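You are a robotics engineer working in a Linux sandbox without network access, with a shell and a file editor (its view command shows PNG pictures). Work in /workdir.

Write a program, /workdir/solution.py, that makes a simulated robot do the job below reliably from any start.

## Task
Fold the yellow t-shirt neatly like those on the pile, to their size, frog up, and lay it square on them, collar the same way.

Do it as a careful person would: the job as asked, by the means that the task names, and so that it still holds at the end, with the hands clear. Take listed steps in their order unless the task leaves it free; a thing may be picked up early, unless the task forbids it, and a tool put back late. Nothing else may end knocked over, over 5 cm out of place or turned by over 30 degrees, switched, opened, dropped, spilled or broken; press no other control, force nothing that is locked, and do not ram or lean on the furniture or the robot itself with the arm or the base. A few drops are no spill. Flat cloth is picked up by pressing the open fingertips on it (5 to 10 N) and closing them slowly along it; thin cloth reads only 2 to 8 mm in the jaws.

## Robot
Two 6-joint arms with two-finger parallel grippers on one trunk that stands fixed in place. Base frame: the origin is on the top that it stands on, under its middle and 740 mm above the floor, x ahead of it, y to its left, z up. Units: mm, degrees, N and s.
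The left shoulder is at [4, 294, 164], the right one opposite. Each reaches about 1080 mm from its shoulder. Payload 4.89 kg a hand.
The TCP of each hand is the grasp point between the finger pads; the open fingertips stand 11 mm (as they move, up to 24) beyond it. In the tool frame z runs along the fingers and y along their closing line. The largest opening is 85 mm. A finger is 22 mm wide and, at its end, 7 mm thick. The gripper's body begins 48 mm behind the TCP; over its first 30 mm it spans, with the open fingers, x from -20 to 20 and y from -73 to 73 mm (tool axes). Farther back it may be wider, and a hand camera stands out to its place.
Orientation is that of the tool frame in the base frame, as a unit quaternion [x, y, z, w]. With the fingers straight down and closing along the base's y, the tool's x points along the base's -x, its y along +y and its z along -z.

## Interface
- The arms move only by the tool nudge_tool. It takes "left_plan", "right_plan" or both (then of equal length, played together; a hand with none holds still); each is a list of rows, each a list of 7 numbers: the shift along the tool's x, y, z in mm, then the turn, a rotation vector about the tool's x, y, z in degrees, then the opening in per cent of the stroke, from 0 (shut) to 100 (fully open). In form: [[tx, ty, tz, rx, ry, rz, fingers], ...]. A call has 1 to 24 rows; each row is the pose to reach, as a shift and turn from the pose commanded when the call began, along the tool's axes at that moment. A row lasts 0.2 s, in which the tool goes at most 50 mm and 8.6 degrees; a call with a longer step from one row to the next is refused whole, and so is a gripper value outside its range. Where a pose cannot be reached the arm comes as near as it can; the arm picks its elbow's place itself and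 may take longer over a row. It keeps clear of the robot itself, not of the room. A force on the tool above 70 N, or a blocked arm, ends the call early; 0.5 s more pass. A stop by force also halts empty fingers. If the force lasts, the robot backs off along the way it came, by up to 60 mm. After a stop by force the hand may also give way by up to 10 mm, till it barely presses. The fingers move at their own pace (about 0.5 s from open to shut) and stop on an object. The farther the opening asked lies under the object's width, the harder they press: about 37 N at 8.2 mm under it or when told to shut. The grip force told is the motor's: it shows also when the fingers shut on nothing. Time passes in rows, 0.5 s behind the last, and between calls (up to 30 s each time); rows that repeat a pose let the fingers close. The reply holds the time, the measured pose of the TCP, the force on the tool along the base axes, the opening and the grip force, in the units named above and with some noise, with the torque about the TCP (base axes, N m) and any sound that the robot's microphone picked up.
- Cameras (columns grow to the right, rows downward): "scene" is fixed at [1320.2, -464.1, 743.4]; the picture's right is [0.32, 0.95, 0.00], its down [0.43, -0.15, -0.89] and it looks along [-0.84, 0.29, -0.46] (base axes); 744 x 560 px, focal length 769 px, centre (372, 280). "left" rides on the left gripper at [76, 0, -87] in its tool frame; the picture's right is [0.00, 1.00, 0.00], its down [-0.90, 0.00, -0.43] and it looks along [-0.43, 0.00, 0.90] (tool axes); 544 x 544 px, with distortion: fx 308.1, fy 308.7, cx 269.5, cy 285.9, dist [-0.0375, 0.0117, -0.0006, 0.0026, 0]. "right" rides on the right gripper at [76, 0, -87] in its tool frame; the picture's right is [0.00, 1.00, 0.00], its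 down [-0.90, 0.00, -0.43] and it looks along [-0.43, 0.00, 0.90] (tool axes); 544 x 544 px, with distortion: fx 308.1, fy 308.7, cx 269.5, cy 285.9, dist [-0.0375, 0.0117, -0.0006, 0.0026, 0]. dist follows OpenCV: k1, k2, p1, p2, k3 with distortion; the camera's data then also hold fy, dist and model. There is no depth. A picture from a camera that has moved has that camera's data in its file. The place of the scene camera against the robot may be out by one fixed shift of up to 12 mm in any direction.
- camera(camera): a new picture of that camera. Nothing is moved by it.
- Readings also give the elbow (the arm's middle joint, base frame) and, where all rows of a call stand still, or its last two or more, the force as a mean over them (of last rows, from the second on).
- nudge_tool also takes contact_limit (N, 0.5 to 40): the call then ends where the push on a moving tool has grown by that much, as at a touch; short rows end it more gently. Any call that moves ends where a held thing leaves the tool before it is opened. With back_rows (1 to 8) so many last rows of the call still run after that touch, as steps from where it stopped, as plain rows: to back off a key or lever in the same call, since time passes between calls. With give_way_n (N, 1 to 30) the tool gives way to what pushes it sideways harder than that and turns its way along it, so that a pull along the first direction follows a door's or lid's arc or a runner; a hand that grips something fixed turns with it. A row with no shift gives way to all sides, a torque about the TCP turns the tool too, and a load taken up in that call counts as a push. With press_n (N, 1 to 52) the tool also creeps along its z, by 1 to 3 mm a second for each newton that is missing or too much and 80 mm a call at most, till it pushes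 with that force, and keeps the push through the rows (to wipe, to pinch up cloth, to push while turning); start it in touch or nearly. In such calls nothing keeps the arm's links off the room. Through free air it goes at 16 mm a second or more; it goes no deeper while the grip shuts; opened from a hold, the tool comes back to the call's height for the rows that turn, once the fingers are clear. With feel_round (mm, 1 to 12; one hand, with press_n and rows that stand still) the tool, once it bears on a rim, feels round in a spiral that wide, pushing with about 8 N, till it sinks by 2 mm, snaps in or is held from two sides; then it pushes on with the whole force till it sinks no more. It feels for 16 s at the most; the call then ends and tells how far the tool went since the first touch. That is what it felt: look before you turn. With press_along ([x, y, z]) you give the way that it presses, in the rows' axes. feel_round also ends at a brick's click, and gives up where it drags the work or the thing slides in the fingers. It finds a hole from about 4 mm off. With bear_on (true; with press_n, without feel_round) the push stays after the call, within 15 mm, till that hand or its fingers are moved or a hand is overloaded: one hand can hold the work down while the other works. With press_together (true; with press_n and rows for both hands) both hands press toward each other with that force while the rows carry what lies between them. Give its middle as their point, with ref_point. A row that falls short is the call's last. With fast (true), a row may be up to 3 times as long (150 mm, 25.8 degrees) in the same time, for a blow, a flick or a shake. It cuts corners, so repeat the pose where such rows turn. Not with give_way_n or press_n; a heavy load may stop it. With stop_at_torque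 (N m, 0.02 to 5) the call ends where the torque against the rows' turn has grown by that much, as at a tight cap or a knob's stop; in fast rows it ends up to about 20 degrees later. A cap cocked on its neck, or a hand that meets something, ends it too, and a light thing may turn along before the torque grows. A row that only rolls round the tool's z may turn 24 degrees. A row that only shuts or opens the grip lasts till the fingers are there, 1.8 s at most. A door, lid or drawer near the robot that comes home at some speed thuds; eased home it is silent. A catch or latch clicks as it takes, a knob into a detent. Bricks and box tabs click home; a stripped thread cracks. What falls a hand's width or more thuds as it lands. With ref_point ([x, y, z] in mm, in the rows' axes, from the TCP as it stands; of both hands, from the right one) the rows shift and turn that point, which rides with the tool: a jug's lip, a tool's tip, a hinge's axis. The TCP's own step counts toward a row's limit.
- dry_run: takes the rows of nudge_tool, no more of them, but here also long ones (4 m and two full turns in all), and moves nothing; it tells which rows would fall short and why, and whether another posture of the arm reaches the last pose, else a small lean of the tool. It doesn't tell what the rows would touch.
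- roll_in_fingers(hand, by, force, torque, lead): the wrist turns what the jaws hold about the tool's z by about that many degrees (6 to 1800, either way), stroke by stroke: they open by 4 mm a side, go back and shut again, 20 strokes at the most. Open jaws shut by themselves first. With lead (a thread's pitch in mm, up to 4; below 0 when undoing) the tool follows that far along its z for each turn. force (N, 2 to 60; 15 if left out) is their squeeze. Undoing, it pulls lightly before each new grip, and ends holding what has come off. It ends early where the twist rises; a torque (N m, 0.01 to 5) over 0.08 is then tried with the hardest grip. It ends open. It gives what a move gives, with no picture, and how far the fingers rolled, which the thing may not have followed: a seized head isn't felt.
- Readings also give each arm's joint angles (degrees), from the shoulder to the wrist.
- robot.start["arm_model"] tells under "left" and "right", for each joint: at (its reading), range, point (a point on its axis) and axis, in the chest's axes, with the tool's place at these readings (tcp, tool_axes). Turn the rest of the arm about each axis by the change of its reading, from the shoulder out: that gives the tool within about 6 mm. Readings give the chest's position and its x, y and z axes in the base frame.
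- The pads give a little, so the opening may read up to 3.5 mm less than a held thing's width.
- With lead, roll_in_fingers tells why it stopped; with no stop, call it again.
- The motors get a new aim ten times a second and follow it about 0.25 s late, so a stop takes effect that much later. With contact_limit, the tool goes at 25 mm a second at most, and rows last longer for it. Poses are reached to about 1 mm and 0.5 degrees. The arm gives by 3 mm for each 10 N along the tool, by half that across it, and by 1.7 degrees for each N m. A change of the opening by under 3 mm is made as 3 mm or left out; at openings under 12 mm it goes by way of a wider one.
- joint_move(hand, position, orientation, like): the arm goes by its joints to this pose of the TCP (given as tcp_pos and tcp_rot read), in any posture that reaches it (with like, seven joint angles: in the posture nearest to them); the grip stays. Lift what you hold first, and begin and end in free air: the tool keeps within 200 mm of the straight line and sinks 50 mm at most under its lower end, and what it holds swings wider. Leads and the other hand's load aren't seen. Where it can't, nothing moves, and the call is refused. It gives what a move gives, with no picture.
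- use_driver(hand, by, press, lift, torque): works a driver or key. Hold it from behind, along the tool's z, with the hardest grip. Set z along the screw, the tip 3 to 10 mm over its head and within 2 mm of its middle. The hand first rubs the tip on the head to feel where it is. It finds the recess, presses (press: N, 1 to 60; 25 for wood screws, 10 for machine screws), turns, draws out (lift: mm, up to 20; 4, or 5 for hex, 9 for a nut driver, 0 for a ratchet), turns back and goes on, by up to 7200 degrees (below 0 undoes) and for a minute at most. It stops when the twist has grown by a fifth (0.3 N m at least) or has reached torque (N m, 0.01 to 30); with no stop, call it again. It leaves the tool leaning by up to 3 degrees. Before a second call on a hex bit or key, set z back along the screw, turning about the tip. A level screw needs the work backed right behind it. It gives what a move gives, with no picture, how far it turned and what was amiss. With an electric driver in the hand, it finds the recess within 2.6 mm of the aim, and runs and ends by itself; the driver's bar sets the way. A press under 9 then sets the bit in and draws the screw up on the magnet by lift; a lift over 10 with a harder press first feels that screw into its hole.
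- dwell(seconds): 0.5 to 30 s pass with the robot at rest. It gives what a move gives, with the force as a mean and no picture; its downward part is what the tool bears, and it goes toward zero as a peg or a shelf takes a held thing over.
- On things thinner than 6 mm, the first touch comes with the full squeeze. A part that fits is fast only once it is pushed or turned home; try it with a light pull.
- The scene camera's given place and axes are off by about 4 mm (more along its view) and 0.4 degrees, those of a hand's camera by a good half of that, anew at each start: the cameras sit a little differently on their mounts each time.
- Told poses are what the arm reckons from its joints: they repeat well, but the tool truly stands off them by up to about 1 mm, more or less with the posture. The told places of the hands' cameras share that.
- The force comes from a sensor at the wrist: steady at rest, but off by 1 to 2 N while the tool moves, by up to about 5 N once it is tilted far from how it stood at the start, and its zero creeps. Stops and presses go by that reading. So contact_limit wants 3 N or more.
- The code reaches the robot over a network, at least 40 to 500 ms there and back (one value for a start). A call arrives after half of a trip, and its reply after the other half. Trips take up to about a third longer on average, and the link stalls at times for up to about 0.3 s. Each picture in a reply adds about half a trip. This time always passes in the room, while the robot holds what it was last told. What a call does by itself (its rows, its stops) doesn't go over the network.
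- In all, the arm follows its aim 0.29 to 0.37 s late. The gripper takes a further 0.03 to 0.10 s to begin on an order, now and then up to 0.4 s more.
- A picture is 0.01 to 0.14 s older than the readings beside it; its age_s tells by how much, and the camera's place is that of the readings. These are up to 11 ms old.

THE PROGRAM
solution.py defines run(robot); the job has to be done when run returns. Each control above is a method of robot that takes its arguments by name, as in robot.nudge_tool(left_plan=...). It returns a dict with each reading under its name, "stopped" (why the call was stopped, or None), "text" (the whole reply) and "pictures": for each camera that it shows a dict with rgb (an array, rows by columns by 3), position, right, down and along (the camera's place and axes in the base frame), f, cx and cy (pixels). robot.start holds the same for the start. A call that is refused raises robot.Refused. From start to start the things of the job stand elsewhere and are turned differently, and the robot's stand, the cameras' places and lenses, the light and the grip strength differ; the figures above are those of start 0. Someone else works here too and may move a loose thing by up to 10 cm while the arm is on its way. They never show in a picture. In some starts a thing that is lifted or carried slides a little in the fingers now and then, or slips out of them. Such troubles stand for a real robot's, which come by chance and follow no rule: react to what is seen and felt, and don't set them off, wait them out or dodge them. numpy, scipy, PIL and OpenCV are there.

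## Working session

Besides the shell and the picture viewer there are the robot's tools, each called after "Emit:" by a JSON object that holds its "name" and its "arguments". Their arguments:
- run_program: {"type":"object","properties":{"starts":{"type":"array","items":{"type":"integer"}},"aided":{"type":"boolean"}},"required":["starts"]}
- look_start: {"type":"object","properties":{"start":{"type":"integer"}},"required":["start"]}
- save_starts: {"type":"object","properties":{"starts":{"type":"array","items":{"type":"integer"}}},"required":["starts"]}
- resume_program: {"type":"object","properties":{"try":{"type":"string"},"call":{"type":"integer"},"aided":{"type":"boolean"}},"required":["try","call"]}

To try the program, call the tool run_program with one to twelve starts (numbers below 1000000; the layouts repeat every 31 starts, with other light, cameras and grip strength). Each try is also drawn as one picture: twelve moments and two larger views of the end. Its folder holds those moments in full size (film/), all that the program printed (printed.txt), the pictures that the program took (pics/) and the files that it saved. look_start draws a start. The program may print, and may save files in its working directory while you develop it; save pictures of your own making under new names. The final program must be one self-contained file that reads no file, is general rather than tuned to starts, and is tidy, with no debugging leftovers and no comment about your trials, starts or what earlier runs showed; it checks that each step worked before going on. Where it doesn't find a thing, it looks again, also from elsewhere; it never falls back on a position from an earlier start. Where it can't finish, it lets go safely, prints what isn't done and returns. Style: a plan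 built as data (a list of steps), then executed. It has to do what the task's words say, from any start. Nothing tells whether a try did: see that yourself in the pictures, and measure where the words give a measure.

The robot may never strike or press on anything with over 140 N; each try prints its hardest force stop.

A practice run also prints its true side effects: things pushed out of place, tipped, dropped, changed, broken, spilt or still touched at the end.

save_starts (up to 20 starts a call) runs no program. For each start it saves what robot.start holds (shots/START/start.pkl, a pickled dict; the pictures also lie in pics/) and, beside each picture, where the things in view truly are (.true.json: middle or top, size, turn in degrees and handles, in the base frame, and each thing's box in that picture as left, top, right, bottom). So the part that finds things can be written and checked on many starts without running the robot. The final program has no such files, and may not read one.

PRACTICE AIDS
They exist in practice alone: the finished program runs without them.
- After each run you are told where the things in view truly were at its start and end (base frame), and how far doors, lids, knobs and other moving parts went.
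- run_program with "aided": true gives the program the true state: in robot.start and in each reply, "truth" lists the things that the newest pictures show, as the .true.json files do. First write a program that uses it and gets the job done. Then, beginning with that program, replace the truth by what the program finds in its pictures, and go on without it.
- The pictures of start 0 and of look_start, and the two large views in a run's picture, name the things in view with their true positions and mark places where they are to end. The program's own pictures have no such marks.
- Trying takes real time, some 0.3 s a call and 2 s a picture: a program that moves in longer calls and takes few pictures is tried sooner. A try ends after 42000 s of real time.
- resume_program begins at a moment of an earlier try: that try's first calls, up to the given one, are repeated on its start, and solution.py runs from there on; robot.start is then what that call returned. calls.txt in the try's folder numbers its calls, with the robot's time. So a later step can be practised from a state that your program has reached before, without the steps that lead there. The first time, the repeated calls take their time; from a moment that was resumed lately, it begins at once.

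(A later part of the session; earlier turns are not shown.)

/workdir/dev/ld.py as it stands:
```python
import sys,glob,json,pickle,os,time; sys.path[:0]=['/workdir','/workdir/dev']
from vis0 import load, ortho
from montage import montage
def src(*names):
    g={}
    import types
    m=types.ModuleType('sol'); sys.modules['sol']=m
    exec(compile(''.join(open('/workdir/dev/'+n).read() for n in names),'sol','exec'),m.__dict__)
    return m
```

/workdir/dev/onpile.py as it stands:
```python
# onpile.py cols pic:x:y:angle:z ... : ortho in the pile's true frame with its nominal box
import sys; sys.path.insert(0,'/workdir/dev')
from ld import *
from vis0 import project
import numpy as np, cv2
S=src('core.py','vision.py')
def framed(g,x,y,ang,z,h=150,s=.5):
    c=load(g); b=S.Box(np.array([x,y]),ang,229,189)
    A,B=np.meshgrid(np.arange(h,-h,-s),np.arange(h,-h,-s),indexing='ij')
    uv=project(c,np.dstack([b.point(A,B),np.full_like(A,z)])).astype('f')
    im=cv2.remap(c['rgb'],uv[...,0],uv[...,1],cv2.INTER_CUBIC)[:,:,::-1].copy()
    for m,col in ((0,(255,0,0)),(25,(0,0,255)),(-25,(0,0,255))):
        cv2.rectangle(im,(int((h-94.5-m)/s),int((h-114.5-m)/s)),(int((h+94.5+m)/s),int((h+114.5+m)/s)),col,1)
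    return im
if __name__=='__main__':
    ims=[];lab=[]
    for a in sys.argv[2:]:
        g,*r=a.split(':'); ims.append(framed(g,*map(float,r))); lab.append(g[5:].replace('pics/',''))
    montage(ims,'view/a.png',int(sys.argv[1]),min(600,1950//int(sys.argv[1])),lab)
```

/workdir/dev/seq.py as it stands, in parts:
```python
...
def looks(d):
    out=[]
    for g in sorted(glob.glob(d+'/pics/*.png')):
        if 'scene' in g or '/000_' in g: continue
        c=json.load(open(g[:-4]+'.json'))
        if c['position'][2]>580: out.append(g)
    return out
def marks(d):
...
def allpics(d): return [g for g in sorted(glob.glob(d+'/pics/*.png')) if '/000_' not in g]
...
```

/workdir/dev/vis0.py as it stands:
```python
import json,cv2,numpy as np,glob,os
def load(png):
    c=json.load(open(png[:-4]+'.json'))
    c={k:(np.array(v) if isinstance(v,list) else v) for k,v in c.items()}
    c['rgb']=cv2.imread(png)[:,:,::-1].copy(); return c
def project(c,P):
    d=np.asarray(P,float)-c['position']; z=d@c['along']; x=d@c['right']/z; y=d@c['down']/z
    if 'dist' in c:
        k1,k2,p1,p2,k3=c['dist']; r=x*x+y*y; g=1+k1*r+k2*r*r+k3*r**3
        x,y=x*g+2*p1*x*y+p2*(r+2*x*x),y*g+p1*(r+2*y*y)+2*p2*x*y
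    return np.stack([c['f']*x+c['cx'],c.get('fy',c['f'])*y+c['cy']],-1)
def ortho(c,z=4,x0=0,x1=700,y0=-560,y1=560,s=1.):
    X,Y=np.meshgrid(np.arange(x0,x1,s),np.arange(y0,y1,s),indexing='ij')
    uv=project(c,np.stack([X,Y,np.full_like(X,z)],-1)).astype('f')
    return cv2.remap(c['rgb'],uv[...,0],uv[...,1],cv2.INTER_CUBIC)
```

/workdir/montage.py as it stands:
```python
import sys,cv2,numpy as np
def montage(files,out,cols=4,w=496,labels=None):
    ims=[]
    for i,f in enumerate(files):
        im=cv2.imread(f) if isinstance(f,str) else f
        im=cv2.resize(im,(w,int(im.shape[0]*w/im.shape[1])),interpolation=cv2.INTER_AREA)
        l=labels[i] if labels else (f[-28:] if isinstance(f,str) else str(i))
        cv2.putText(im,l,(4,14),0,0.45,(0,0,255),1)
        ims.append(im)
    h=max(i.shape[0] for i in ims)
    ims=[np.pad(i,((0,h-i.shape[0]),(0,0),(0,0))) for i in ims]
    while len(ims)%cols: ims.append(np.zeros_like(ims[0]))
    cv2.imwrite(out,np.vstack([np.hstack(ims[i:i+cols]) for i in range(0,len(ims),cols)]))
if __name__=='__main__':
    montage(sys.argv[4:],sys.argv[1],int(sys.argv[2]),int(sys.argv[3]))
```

```bash
cd /workdir && ls runs/011_start27 runs/011_start27/pics runs/012_start27/pics; cat runs/012_start27/log.txt | cut -c1-330; cat runs/012_start27/printed.txt
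```

```text
runs/011_start27:
calls.txt
film
film.png
log.txt
pics
printed.txt
solution.py

runs/011_start27/pics:
049_scene.json
049_scene.png
051_left.json
051_left.png
052_right.json
052_right.png
059_left.json
059_left.png
060_right.json
060_right.png
061_scene.json
061_scene.png
068_left.json
068_left.png
069_right.json
069_right.png
070_scene.json
070_scene.png
078_left.json
078_left.png
079_right.json
079_right.png
080_scene.json
080_scene.png
085_scene.json
085_scene.png
090_left.json
090_left.png
091_right.json
091_right.png
092_scene.json
092_scene.png

runs/012_start27/pics:
083_scene.json
083_scene.png
085_left.json
085_left.png
086_right.json
086_right.png
091_scene.json
091_scene.png
096_left.json
096_left.png
097_right.json
097_right.png
103_left.json
103_left.png
104_right.json
104_right.png
110_left.json
110_left.png
111_right.json
111_right.png
wall 1798447829.3133411
#1 t=150.7 (+1.5) real=4 rows=1  
      left tip [487.6 269.6 397.7] yaw 0 lean [11.7 -0.2] F [-0.1, -0.5, 0.2] w 84.9 gf 0.1
      right tip [ 491.8 -150.6  543.1] yaw 0 lean [11.8  0.1] F [-0.2, 0.2, -1.4] w 84.9 gf 0.1
#2 pic left {"centre": [499.0, -117.0, 13.0], "corners": [[389.0, -198.0, 20.0], [592.0, -226.0, 13.0], [622.0, -53.0, 8.0], [416.0, -10.0, 14.0]], "top_z": 39.0, "own_corners": [[582.0, -165.0, 14.0], [588.0, -102.0, 13.0], [516.0, -68.0, 9.0], [519.0, -120.0, 31.0]], "lies_open": 0.29, "neck": [618.0, -137.0, 2.0]}
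#3 pic right {"centre": [499.0, -117.0, 13.0], "corners": [[389.0, -198.0, 20.0], [592.0, -226.0, 13.0], [622.0, -53.0, 8.0], [416.0, -10.0, 14.0]], "top_z": 39.0, "own_corners": [[582.0, -165.0, 14.0], [588.0, -102.0, 13.0], [516.0, -68.0, 9.0], [519.0, -120.0, 31.0]], "lies_open": 0.29, "neck": [618.0, -137.0, 2.0]}
STEP pile
packet -26.33910016215209 207.75730934865524 (np.float64(95.59101474556817), np.float64(-88.54549900882539)) 160.5964095108073
take 1 room 13 {'left': (array([591.3, -67.3]), -99), 'right': (array([ 572.6, -198. ]), 81)}
#4 t=157.5 (+6.8) real=26 rows=16  
      left tip [592.7 -65.8  11.1] yaw -100 lean [ 9.6 -1.5] F [-0.2, 0.1, 0.7] w 49.9 gf 0.0
      right tip [ 575.3 -197.9   15.5] yaw 80 lean [  6.3 -21.4] F [-1.1, 0.2, -0.3] w 49.9 gf 0.0
#5 t=160.1 (+2.6) real=84 rows=4 {'press_n': 7.0} 
      left tip [591.8 -66.6   5.5] yaw -100 lean [ 9.6 -1.5] F [-1.4, -1.0, 16.0] w 8.4 gf 20.4
      right tip [ 574.6 -194.3    8.8] yaw 81 lean [  6.4 -21.6] F [-3.0, 0.9, 14.5] w 7.8 gf 39.9
#6 t=163.4 (+3.3) real=133 rows=11  
      left tip [463.5 -45.9 234.2] yaw -100 lean [-0.2 -0.1] F [0.1, -0.5, 0.0] w 7.1 gf 14.4
      right tip [ 444.4 -178.2  238. ] yaw 81 lean [ -0.4 -18. ] F [-0.6, 1.0, -1.6] w 6.5 gf 35.2
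#7 pic scene {"centre": [444.0, -111.0, 160.0], "corners": [[404.0, -204.0, 84.0], [447.0, -208.0, 235.0], [471.0, -26.0, 248.0], [428.0, -21.0, 69.0]], "top_z": 260.0, "own_corners": [[451.0, -150.0, 257.0], [461.0, -81.0, 251.0], [457.0, -63.0, 165.0], [427.0, -105.0, 184.0]], "lies_open": 0.09, "neck": [477.0, -117.0, 233.0]}
#8 t=168.9 (+5.5) real=180 rows=18  
      left tip [490.  253.6 184.6] yaw -107 lean [-12.7   4.7] F [0.3, 0.3, 0.1] w 7.1 gf 14.6
      right tip [455.1 126.3 186.9] yaw 74 lean [-19.2 -13.4] F [-0.1, 0.1, 0.3] w 6.5 gf 34.6
#9 t=173.5 (+4.6) real=184 rows=17  
      left tip [284.3 315.2 123.2] yaw -107 lean [0. 9.] F [0.0, 0.2, -0.2] w 30.1 gf 0.1
      right tip [250.  186.5 129.5] yaw 74 lean [-18.4  -9.1] F [-0.7, 0.1, -0.8] w 30.4 gf 0.0
INSPECT laid
#10 t=177.6 (+4.1) real=13 rows=15  
      left tip [487.9 268.5 399.6] yaw 0 lean [11.8 -0.2] F [-0.1, -0.2, 0.1] w 85.2 gf 0.1
      right tip [336.8  73.8 108.4] yaw 74 lean [-12.3 -31.4] F [-0.7, 0.4, -0.9] w 85.2 gf 0.0
#11 pic left {"centre": [422.0, 203.0, 56.0], "corners": [[316.0, 143.0, 79.0], [483.0, 86.0, 45.0], [530.0, 267.0, 49.0], [341.0, 301.0, 50.0]], "top_z": 93.0, "own_corners": [[332.0, 193.0, 67.0], [353.0, 261.0, 80.0], [436.0, 244.0, 63.0], [404.0, 219.0, 46.0]], "lies_open": 0.25, "neck": [338.0, 233.0, 73.0]}
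#12 pic right {"centre": [422.0, 203.0, 56.0], "corners": [[316.0, 143.0, 79.0], [483.0, 86.0, 45.0], [530.0, 267.0, 49.0], [341.0, 301.0, 50.0]], "top_z": 93.0, "own_corners": [[332.0, 193.0, 67.0], [353.0, 261.0, 80.0], [436.0, 244.0, 63.0], [404.0, 219.0, 46.0]], "lies_open": 0.25, "neck": [338.0, 233.0, 73.0]}
#13 t=183.2 (+5.6) real=14 rows=15  
      left tip [354.8 291.2 129.3] yaw -106 lean [-0.2 -0.3] F [0.1, 0.3, 0.4] w 0.0 gf 33.6
      right tip [317.4 171.4 134.1] yaw 74 lean [ -9.1 -18. ] F [0.4, -0.4, -1.2] w 0.0 gf 31.0
#14 t=185.5 (+2.3) real=39 rows=6  
      left tip [353.5 289.5  56.4] yaw -106 lean [-0.3 -0.4] F [0.3, 0.5, 1.0] w 0.0 gf 33.8
      right tip [318.6 171.1  59.8] yaw 74 lean [ -9.1 -18. ] F [-0.2, 0.5, -0.4] w 0.0 gf 30.5
#15 t=187.2 (+1.7) real=55 rows=3  
      left tip [353.2 290.2 129.7] yaw -106 lean [-0.3 -0.4] F [-0.4, 0.2, 0.2] w 0.0 gf 33.8
      right tip [318.  170.  134.8] yaw 74 lean [ -9.1 -18. ] F [-0.8, -0.1, -1.8] w 0.0 gf 30.7
INSPECT patted
#16 t=191.3 (+4.1) real=24 rows=15  
      left tip [487.7 269.2 398. ] yaw 0 lean [11.8 -0.3] F [-0.2, -0.2, -0.1] w 85.2 gf 0.0
      right tip [336.9  74.  107.3] yaw 74 lean [-12.3 -40.1] F [-0.3, 0.9, -1.3] w 85.2 gf 0.1
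#17 pic left {"centre": [421.0, 203.0, 56.0], "corners": [[315.0, 141.0, 75.0], [483.0, 86.0, 44.0], [530.0, 267.0, 49.0], [339.0, 300.0, 52.0]], "top_z": 82.0, "own_corners": [[333.0, 193.0, 65.0], [349.0, 262.0, 68.0], [436.0, 244.0, 63.0], [404.0, 219.0, 46.0]], "lies_open": 0.26, "neck": [337.0, 233.0, 65.0]}
#18 pic right {"centre": [421.0, 203.0, 56.0], "corners": [[315.0, 141.0, 75.0], [483.0, 86.0, 44.0], [530.0, 267.0, 49.0], [339.0, 300.0, 52.0]], "top_z": 82.0, "own_corners": [[333.0, 193.0, 65.0], [349.0, 262.0, 68.0], [436.0, 244.0, 63.0], [404.0, 219.0, 46.0]], "lies_open": 0.26, "neck": [337.0, 233.0, 65.0]}
#19 t=196.9 (+5.6) real=14 rows=15  
      left tip [370.3 290.  129.7] yaw -106 lean [-0.3 -0.2] F [0.0, 0.0, 0.7] w 0.0 gf 30.3
      right tip [331.4 162.9 133.9] yaw 74 lean [ -0.3 -17.9] F [0.1, 0.3, -1.8] w 0.0 gf 33.4
#20 t=199.8 (+2.9) real=56 rows=9  
      left tip [350.2 295.5  54.9] yaw -106 lean [-0.4 -0.2] F [0.3, 0.2, 0.5] w 0.0 gf 29.7
      right tip [312.1 168.3  58.6] yaw 74 lean [ -0.3 -17.9] F [-0.5, 0.2, -1.1] w 0.0 gf 33.9
#21 t=201.6 (+1.8) real=50 rows=4  
      left tip [349.3 294.6 130.4] yaw -106 lean [-0.4 -0.2] F [0.4, 0.1, 0.2] w 0.0 gf 29.3
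      right tip [312.1 167.8 134.1] yaw 74 lean [ -0.3 -17.9] F [-0.9, 0.3, -1.5] w 0.0 gf 33.6
INSPECT stroked
#22 t=205.7 (+4.1) real=13 rows=15  
      left tip [488.  269.8 397.6] yaw 0 lean [11.8 -0.3] F [-0.6, -0.1, -0.1] w 85.2 gf 0.1
      right tip [336.9  73.6 108.1] yaw 74 lean [-12.  -40.2] F [0.0, 0.4, -1.3] w 85.2 gf 0.0
#23 pic left {"centre": [421.0, 203.0, 55.0], "corners": [[312.0, 140.0, 59.0], [483.0, 86.0, 45.0], [530.0, 267.0, 49.0], [335.0, 298.0, 47.0]], "top_z": 76.0, "own_corners": [[331.0, 193.0, 63.0], [346.0, 260.0, 67.0], [436.0, 245.0, 62.0], [404.0, 219.0, 46.0]], "lies_open": 0.26, "neck": [332.0, 234.0, 63.0]}
#24 pic right {"centre": [421.0, 203.0, 55.0], "corners": [[312.0, 140.0, 59.0], [483.0, 86.0, 45.0], [530.0, 267.0, 49.0], [335.0, 298.0, 47.0]], "top_z": 76.0, "own_corners": [[331.0, 193.0, 63.0], [346.0, 260.0, 67.0], [436.0, 245.0, 62.0], [404.0, 219.0, 46.0]], "lies_open": 0.26, "neck": [332.0, 234.0, 63.0]}
wall 1798448760.1586704
```

```bash
cd /workdir && cat runs/011_start27/log.txt | cut -c1-420; cat shots/27/pics/000_scene.true.json | head -c 3000
```

```text
wall 1798445492.6539712
#1 t=90.5 (+1.5) real=4 rows=1  
      left tip [488.1 270.2 397.8] yaw 0 lean [12.3 -0.1] F [-0.3, -0.7, 0.1] w 85.2 gf 0.1
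      right tip [ 490.8 -149.9  543.1] yaw -0 lean [12.1 -0.2] F [-0.4, -0.3, -0.2] w 85.2 gf 0.1
#2 pic left {"top_z": 24.0, "own_corners": [[184.0, -229.0, 2.0], [232.0, 62.0, 2.0], [540.0, 30.0, 1.0], [494.0, -357.0, 10.0]], "lies_open": 0.92, "neck": [624.0, -143.0, 2.0]}
#3 pic right {"top_z": 24.0, "own_corners": [[184.0, -229.0, 2.0], [232.0, 62.0, 2.0], [540.0, 30.0, 1.0], [494.0, -357.0, 10.0]], "lies_open": 0.92, "neck": [624.0, -143.0, 2.0]}
STEP side 1
take 1 room 19 {'left': (array([239.2,  46. ]), -9), 'right': (array([557.1,  39.7]), -9)}
#4 t=96.2 (+5.7) real=22 rows=13  
      left tip [237.5  46.4   7.5] yaw -9 lean [0.8 4.6] F [-0.5, 0.4, 0.5] w 32.5 gf 0.1
      right tip [557.6  39.7   7. ] yaw -10 lean [1.1 5. ] F [-0.1, 0.1, 0.3] w 31.6 gf 0.1
#5 t=98.9 (+2.7) real=76 rows=4 {'press_n': 7.0} 
      left tip [238.3  45.3   2.5] yaw -9 lean [0.7 4.9] F [0.7, 0.3, 6.7] w 3.7 gf 7.3
      right tip [558.3  38.9   2.4] yaw -10 lean [0.8 4.9] F [1.0, 0.5, 9.3] w 4.0 gf 41.6
#6 t=102.8 (+3.9) real=126 rows=14  
      left tip [223.  -47.3  84.7] yaw -10 lean [  0.1 -18. ] F [0.1, 0.6, 0.9] w 24.5 gf 0.0
      right tip [ 528.3 -124.8   89.6] yaw -10 lean [ -9.3 -26.9] F [0.3, 0.8, -1.3] w 23.6 gf 0.0
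#7 t=106.5 (+3.7) real=12 rows=12  
      left tip [489.6 270.6 398.9] yaw 0 lean [12.  0.] F [-0.5, -0.2, -0.1] w 84.9 gf 0.0
      right tip [ 491.5 -150.2  543.2] yaw -0 lean [11.8 -0.3] F [0.0, -0.1, -1.1] w 85.2 gf 0.2
#8 pic left {"top_z": 31.0, "own_corners": [[188.0, -231.0, 2.0], [231.0, -12.0, 15.0], [523.0, -70.0, 9.0], [496.0, -355.0, 11.0]], "lies_open": 0.75, "neck": [626.0, -136.0, 2.0]}
#9 pic right {"top_z": 31.0, "own_corners": [[188.0, -231.0, 2.0], [231.0, -12.0, 15.0], [523.0, -70.0, 9.0], [496.0, -355.0, 11.0]], "lies_open": 0.75, "neck": [626.0, -136.0, 2.0]}
#10 pic scene {"top_z": 31.0, "own_corners": [[188.0, -231.0, 2.0], [231.0, -12.0, 15.0], [523.0, -70.0, 9.0], [496.0, -355.0, 11.0]], "lies_open": 0.75, "neck": [626.0, -136.0, 2.0]}
profile 1 [ 1.9 15.7 19.  18.3 12.4  8.1  5.8  7.7  7.1]
STEP side -1
take 1 room 13 {'right': (array([ 199.5, -207.9]), -9), 'left': (array([ 494.3, -330. ]), -9)}
#11 t=113.9 (+7.4) real=23 rows=17  
      left tip [ 494.2 -330.     5.6] yaw -9 lean [-0.4 -5. ] F [-0.1, 0.3, 0.5] w 32.5 gf 0.1
      right tip [ 198.4 -205.6    9.3] yaw -10 lean [14.  -7.5] F [-0.1, 0.5, -0.9] w 31.9 gf 0.0
#12 t=116.3 (+2.4) real=56 rows=4 {'press_n': 7.0} 
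      left tip [ 494.6 -329.6    3.4] yaw -9 lean [-0.9 -5. ] F [0.5, 0.0, 7.9] w 3.1 gf 33.5
      right tip [ 197.7 -204.8    4.6] yaw -10 lean [13.7 -7.6] F [-1.6, -1.4, 4.5] w 3.1 gf 41.5
#13 t=120.6 (+4.3) real=94 rows=15  
      left tip [532.8 -93.9  95. ] yaw -9 lean [ 9.2 26.7] F [-0.5, -0.5, -1.0] w 23.6 gf 0.1
      right tip [218.2 -94.8  89.2] yaw -10 lean [ 9.4 26.8] F [0.3, 0.5, -0.6] w 23.9 gf 0.1
#14 t=124.3 (+3.7) real=10 rows=12  
      left tip [489.2 269.6 398.7] yaw 0 lean [12.1 -0.1] F [-0.4, -0.5, 0.0] w 85.2 gf 0.0
      right tip [ 492.2 -151.7  542.1] yaw -0 lean [12. -0.] F [-0.3, 0.4, -1.0] w 84.9 gf 0.0
#15 pic left {"top_z": 32.0, "own_corners": [[214.0, -108.0, 21.0], [226.0, -21.0, 16.0], [520.0, -69.0, 9.0], [522.0, -122.0, 32.0]], "lies_open": 0.53, "neck": [622.0, -138.0, 2.0]}
#16 pic right {"top_z": 32.0, "own_corners": [[214.0, -108.0, 21.0], [226.0, -21.0, 16.0], [520.0, -69.0, 9.0], [522.0, -122.0, 32.0]], "lies_open": 0.53, "neck": [622.0, -138.0, 2.0]}
#17 pic scene {"top_z": 32.0, "own_corners": [[214.0, -108.0, 21.0], [226.0, -21.0, 16.0], [520.0, -69.0, 9.0], [522.0, -122.0, 32.0]], "lies_open": 0.53, "neck": [622.0, -138.0, 2.0]}
profile -1 [-5.4 -0.1  1.6  0.9 -1.  -3.  -2.  -2.  -2.3]
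STEP half
hem sides (np.float64(84.96988865136147), np.float64(-83.37459974386493))
take 1 room 9 {'left': (array([233.6, -11.4]), -99), 'right': (array([ 218.2, -140.9]), 81)}
#18 t=131.7 (+7.4) real=14 rows=15  
      left tip [451.3 228.3 352.3] yaw -15 lean [ 9.8 -0.1] F [-0.4, -0.1, 0.3] w 77.5 gf 0.0
      right tip [ 217.7 -138.6   70.7] yaw 80 lean [3.4 9.9] F [0.0, -0.5, 0.3] w 32.5 gf 0.0
#19 t=135.5 (+3.8) real=16 rows=14  
      left tip [232.6 -10.7  12.4] yaw -99 lean [-3.  10.6] F [0.3, 0.5, 0.0] w 31.9 gf 0.0
      right tip [ 218.1 -140.8   11.6] yaw 80 lean [-6. -4.] F [-0.9, -0.1, -0.4] w 32.5 gf 0.1
#20 t=138.0 (+2.5) real=68 rows=4 {'press_n': 7.0} 
      left tip [234.  -12.5   4.7] yaw -100 lean [-3.4 10.8] F [0.9, 0.5, 4.8] w 2.5 gf 42.3
      right tip [ 219.2 -140.1    4.3] yaw 80 lean [-5.6 -4.2] F [-0.7, -0.4, 9.5] w 4.7 gf 9.4
#21 t=143.3 (+5.3) real=137 rows=20  
      left tip [618.  -74.5  95.9] yaw -99 lean [18.3 -0. ] F [-0.5, -0.6, -0.4] w 24.5 gf 0.0
      right tip [ 589.2 -205.8  100. ] yaw 80 lean [ 18.  -18.2] F [0.0, 0.2, -2.0] w 24.5 gf 0.1
#22 t=147.2 (+3.9) real=11 rows=14  
      left tip [488.5 269.8 398.1] yaw 0 lean [12.2  0.1] F [-0.5, -0.6, 0.0] w 84.9 gf 0.0
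      right tip [ 492.  -149.7  543.4] yaw -0 lean [12.2 -0. ] F [0.0, 0.8, -0.8] w 84.9 gf 0.1
#23 pic left {"top_z": 39.0, "own_corners": [[582.0, -165.0, 14.0], [588.0, -102.0, 13.0], [516.0, -68.0, 9.0], [519.0, -120.0, 31.0]], "lies_open": 0.29, "neck": [618.0, -137.0, 2.0]}
#24 pic right {"top_z": 39.0, "own_corners": [[582.0, -165.0, 14.0], [588.0, -102.0, 13.0], [516.0, -68.0, 9.0], [519.0, -120.0, 31.0]], "lies_open": 0.29, "neck": [618.0, -137.0, 2.0]}
#25 pic scene {"top_z": 39.0, "own_corners": [[582.0, -165.0, 14.0], [588.0, -102.0, 13.0], [516.0, -68.0, 9.0], [519.0, -120.0, 31.0]], "lies_open": 0.29, "neck": [618.0, -137.0, 2.0]}
STEP pile
packet -26.985382126321 207.4289356555175 (np.float64(95.91546390541593), np.float64(-88.54026629777212)) 160.4143177818384
take 1 room 11 {'left': (array([590. , -66.9]), -99), 'right': (array([ 572.3, -197.8]), 81)}
#26 t=154.7 (+7.5) real=28 rows=16  
      left tip [590.2 -67.   10.4] yaw -99 lean [10.1 -2. ] F [-0.2, 0.0, 0.7] w 49.9 gf 0.2
      right tip [ 572.1 -198.3   14.2] yaw 80 lean [  6.7 -21.3] F [-0.5, 0.3, -1.0] w 49.9 gf 0.1
#27 t=157.2 (+2.5) real=89 rows=4 {'press_n': 7.0} 
      left tip [588.8 -67.1   5.8] yaw -99 lean [10.  -1.6] F [-3.0, -0.2, 18.8] w 6.8 gf 36.2
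      right tip [ 571.6 -193.5    8.1] yaw 80 lean [  7.  -21.7] F [-4.8, -0.5, 19.9] w 8.1 gf 22.8
#28 t=160.8 (+3.6) real=133 rows=11  
      left tip [464.  -46.3 234.3] yaw -99 lean [ 0.3 -0. ] F [-0.3, -1.2, -0.1] w 5.9 gf 32.1
      right tip [ 445.5 -177.3  238.4] yaw 80 lean [ -0.  -18.4] F [0.3, 1.6, -2.3] w 7.1 gf 18.0
#29 pic scene {"top_z": 261.0, "own_corners": [[454.0, -149.0, 258.0], [467.0, -79.0, 251.0], [461.0, -62.0, 166.0], [433.0, -107.0, 184.0]], "lies_open": 0.07, "neck": [477.0, -114.0, 233.0]}
#30 t=166.3 (+5.5) real=183 rows=18  
      left tip [500.5 249.8 185.4] yaw -107 lean [-18.8   5. ] F [0.2, -0.2, 0.2] w 5.9 gf 31.5
      right tip [468.5 121.5 186.6] yaw 73 lean [-19.1 -13. ] F [0.9, 0.6, -0.4] w 6.8 gf 18.3
#31 t=170.9 (+4.6) real=183 rows=17  
      left tip [295.7 311.2 126.7] yaw -107 lean [-8.8 -9.4] F [0.1, 0.7, 0.3] w 30.1 gf 0.1
      right tip [262.3 184.4 138.1] yaw 73 lean [-36.3 -17.8] F [0.5, -0.9, -0.4] w 30.1 gf 0.1
#32 t=175.2 (+4.3) real=13 rows=15  
      left tip [489.8 269.9 397.4] yaw 0 lean [12.1 -0.2] F [-0.4, -0.7, -0.1] w 85.2 gf 0.0
      right tip [ 489.3 -151.5  540.6] yaw -0 lean [ 3.3 -0. ] F [-0.1, 0.7, -0.1] w 85.2 gf 0.0
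#33 pic left {"top_z": 88.0, "own_corners": [[337.0, 196.0, 60.0], [354.0, 258.0, 59.0], [446.0, 245.0, 61.0], [406.0, 203.0, 46.0]], "lies_open": 0.25, "neck": [337.0, 231.0, 57.0]}
#34 pic right {"top_z": 88.0, "own_corners": [[337.0, 196.0, 60.0], [354.0, 258.0, 59.0], [446.0, 245.0, 61.0], [406.0, 203.0, 46.0]], "lies_open": 0.25, "neck": [337.0, 231.0, 57.0]}
#35 pic scene {"top_z": 88.0, "own_corners": [[337.0, 196.0, 60.0], [354.0, 258.0, 59.0], [446.0, 245.0, 61.0], [406.0, 203.0, 46.0]], "lies_open": 0.25, "neck": [337.0, 231.0, 57.0]}
wall 1798446848.9648538
{"time_s": 0.0, "things": [{"name": "yellow t-shirt", "centre": [417.0, -71.0, 26.0], "corners": [[353.0, -166.0, 8.0], [514.0, -136.0, 5.0], [499.0, -13.0, 31.0], [347.0, 45.0, 8.0]], "top_z": 73.0, "own_corners": [[401.0, -59.0, 1.0], [418.0, -124.0, 1.0], [429.0, -165.0, 5.0], [374.0, 19.0, 1.0]], "lies_open": 0.24, "neck": [385.0, -181.0, 1.0], "box": [334, 387, 552, 530]}, {"name": "folded yellow t-shirt", "centre": [417.0, 209.0, 31.0], "size": [189.0, 229.0, 21.0], "yaw": 77.0, "tilt": 0, "foot_top_z": [21.0, 42.0], "box": [583, 350, 744, 464]}, {"name": "folded yellow t-shirt", "centre": [421.0, 219.0, 10.0], "size": [189.0, 229.0, 21.0], "yaw": 74.0, "tilt": 0, "foot_top_z": [-2.0, 22.0], "box": [588, 371, 744, 482]}, {"name": "empty portion cup", "centre": [584.0, -584.0, 15.0], "size": [42.0, 41.0, 30.0], "yaw": 90.0, "tilt": 0, "foot_top_z": [0.0, 30.0]}, {"name": "empty portion cup", "centre": [640.0, -610.0, 15.0], "size": [42.0, 41.0, 30.0], "yaw": 90.0, "tilt": 0, "foot_top_z": [0.0, 30.0]}, {"name": "empty portion cup", "centre": [500.0, -616.0, 15.0], "size": [42.0, 41.0, 30.0], "yaw": 90.0, "tilt": 0, "foot_top_z": [0.0, 30.0]}, {"name": "sprinkle dish", "centre": [370.0, -620.0, 23.0], "size":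 [90.0, 88.0, 46.0], "yaw": 90.0, "tilt": 0, "foot_top_z": [0.0, 46.0]}, {"name": "empty baking case", "centre": [538.0, -706.0, 15.0], "size": [77.0, 75.0, 29.0], "yaw": 90.0, "tilt": 0, "foot_top_z": [0.0, 29.0]}, {"name": "empty baking case", "centre": [630.0, -720.0, 15.0], "size": [77.0, 75.0, 29.0], "yaw": 90.0, "tilt": 0, "foot_top_z": [0.0, 29.0]}]}
```

```bash
cd /workdir && python3 dev/show.py runs/011_start27 0 && cp view/a.png view/b.png && python3 dev/onpile.py 3 runs/012_start27/pics/096_left.png:417:209:167:56 runs/012_start27/pics/110_left.png:417:209:167:56 runs/011_start27/pics/051_left.png:417:209:167:42
```

```text
(no output)
```

View /workdir/view/b.png

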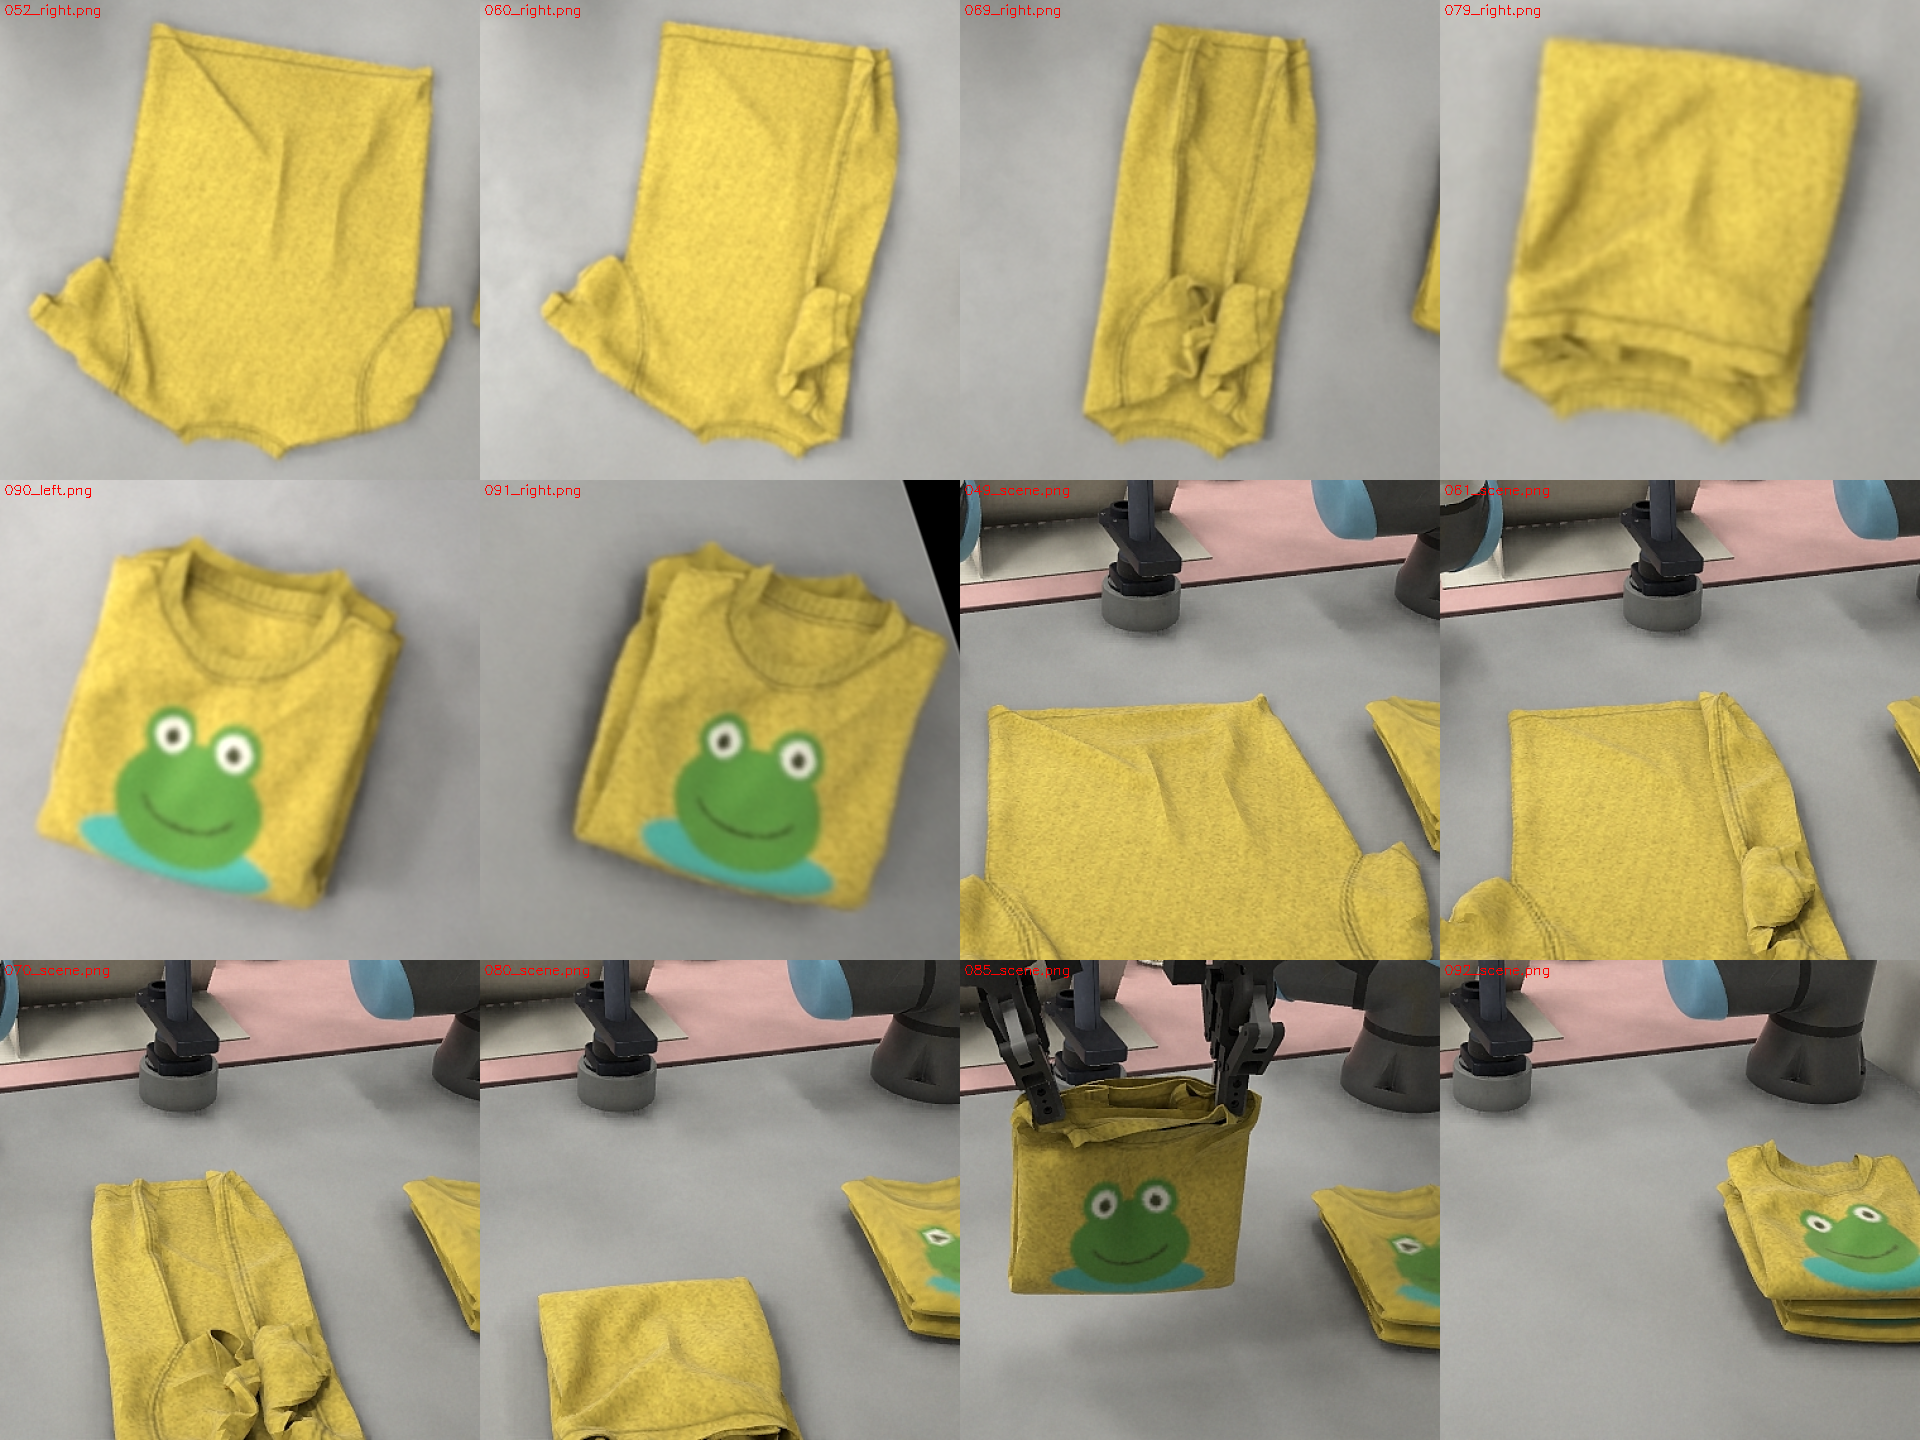

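View /workdir/view/a.png

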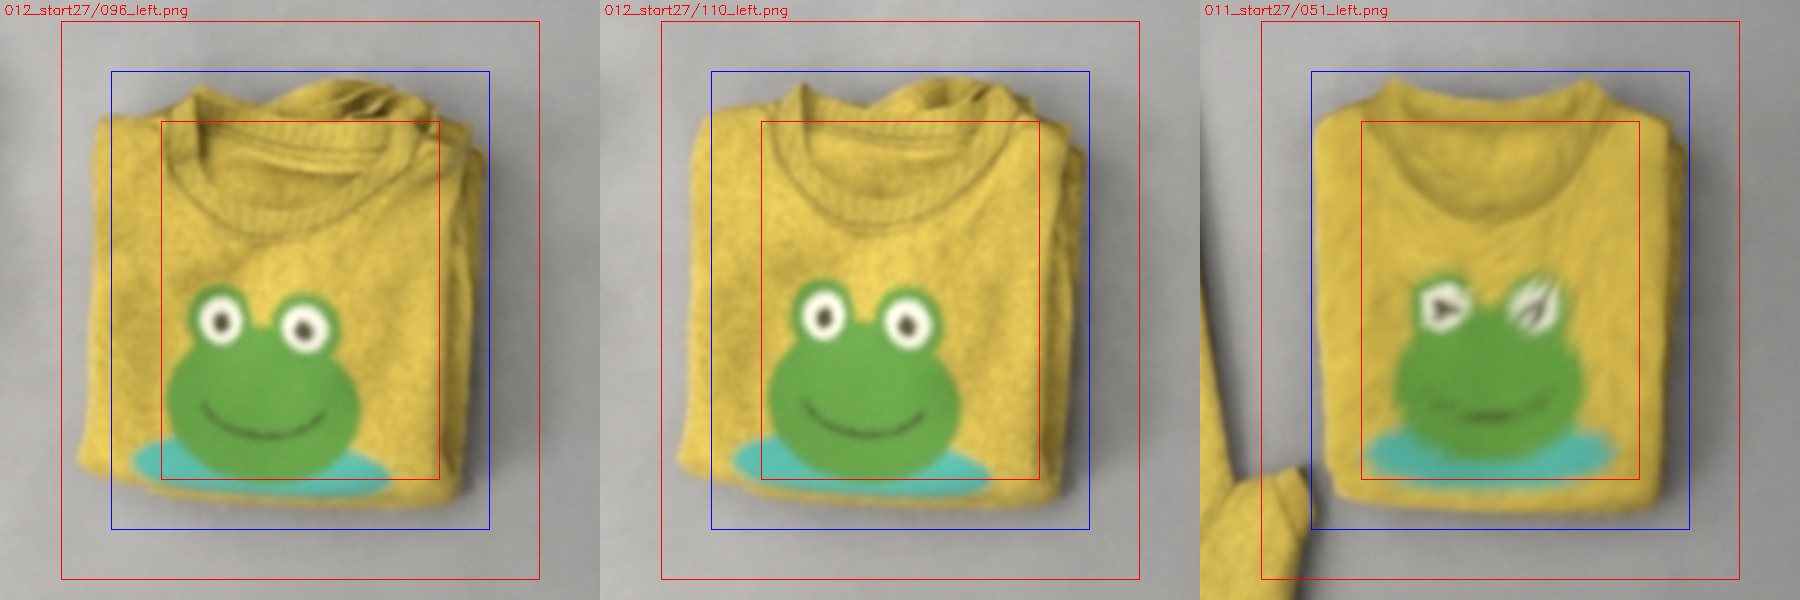

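```bash
cd /workdir && cat > /tmp/hl.py <<'E'
import sys; sys.path.insert(0,'/workdir/dev')
from ld import *
import seq, body, numpy as np
ims=[];lab=[]
for d in sorted(glob.glob('runs/008_*'))+['runs/010_start27']:
    L=seq.looks(d); M=dict(zip(seq.allpics(d),seq.marks(d)))
    prev=''
    for g in L:
        if 'hem' in prev:
            im,b=body.framed(g)
            if b is not None: ims.append(im); lab.append(d[5:]+'/'+os.path.basename(g)[:3]+' %.0f %.0f'%(b.length,b.width))
        prev=M.get(g,dict(t=''))['t']
print(len(ims))
montage(ims[:24],'view/a.png',6,325,lab[:24])
E
python3 /tmp/hl.py; for d in runs/008_*; do echo $d $(grep MOVE $d/log.txt | cut -c6- | tr '\n' ' '); done
```

```text
16
runs/008_start0 one ends deepest hem shoulders hem shoulders
runs/008_start1 one ends hem shoulders one ends deepest
runs/008_start10 one ends deepest one ends deepest hem
runs/008_start15 one ends deepest hem shoulders ends hem
runs/008_start18 one
runs/008_start21 one ends one ends hem shoulders hem
runs/008_start22 one ends hem shoulders hem shoulders
runs/008_start26 one ends hem hem shoulders ends hem
runs/008_start27 one ends hem shoulders shoulders hem ends
runs/008_start3 one ends hem shoulders hem shoulders
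runs/008_start5 one ends deepest hem shoulders hem shoulders
runs/008_start6 one ends deepest one ends hem hem
```

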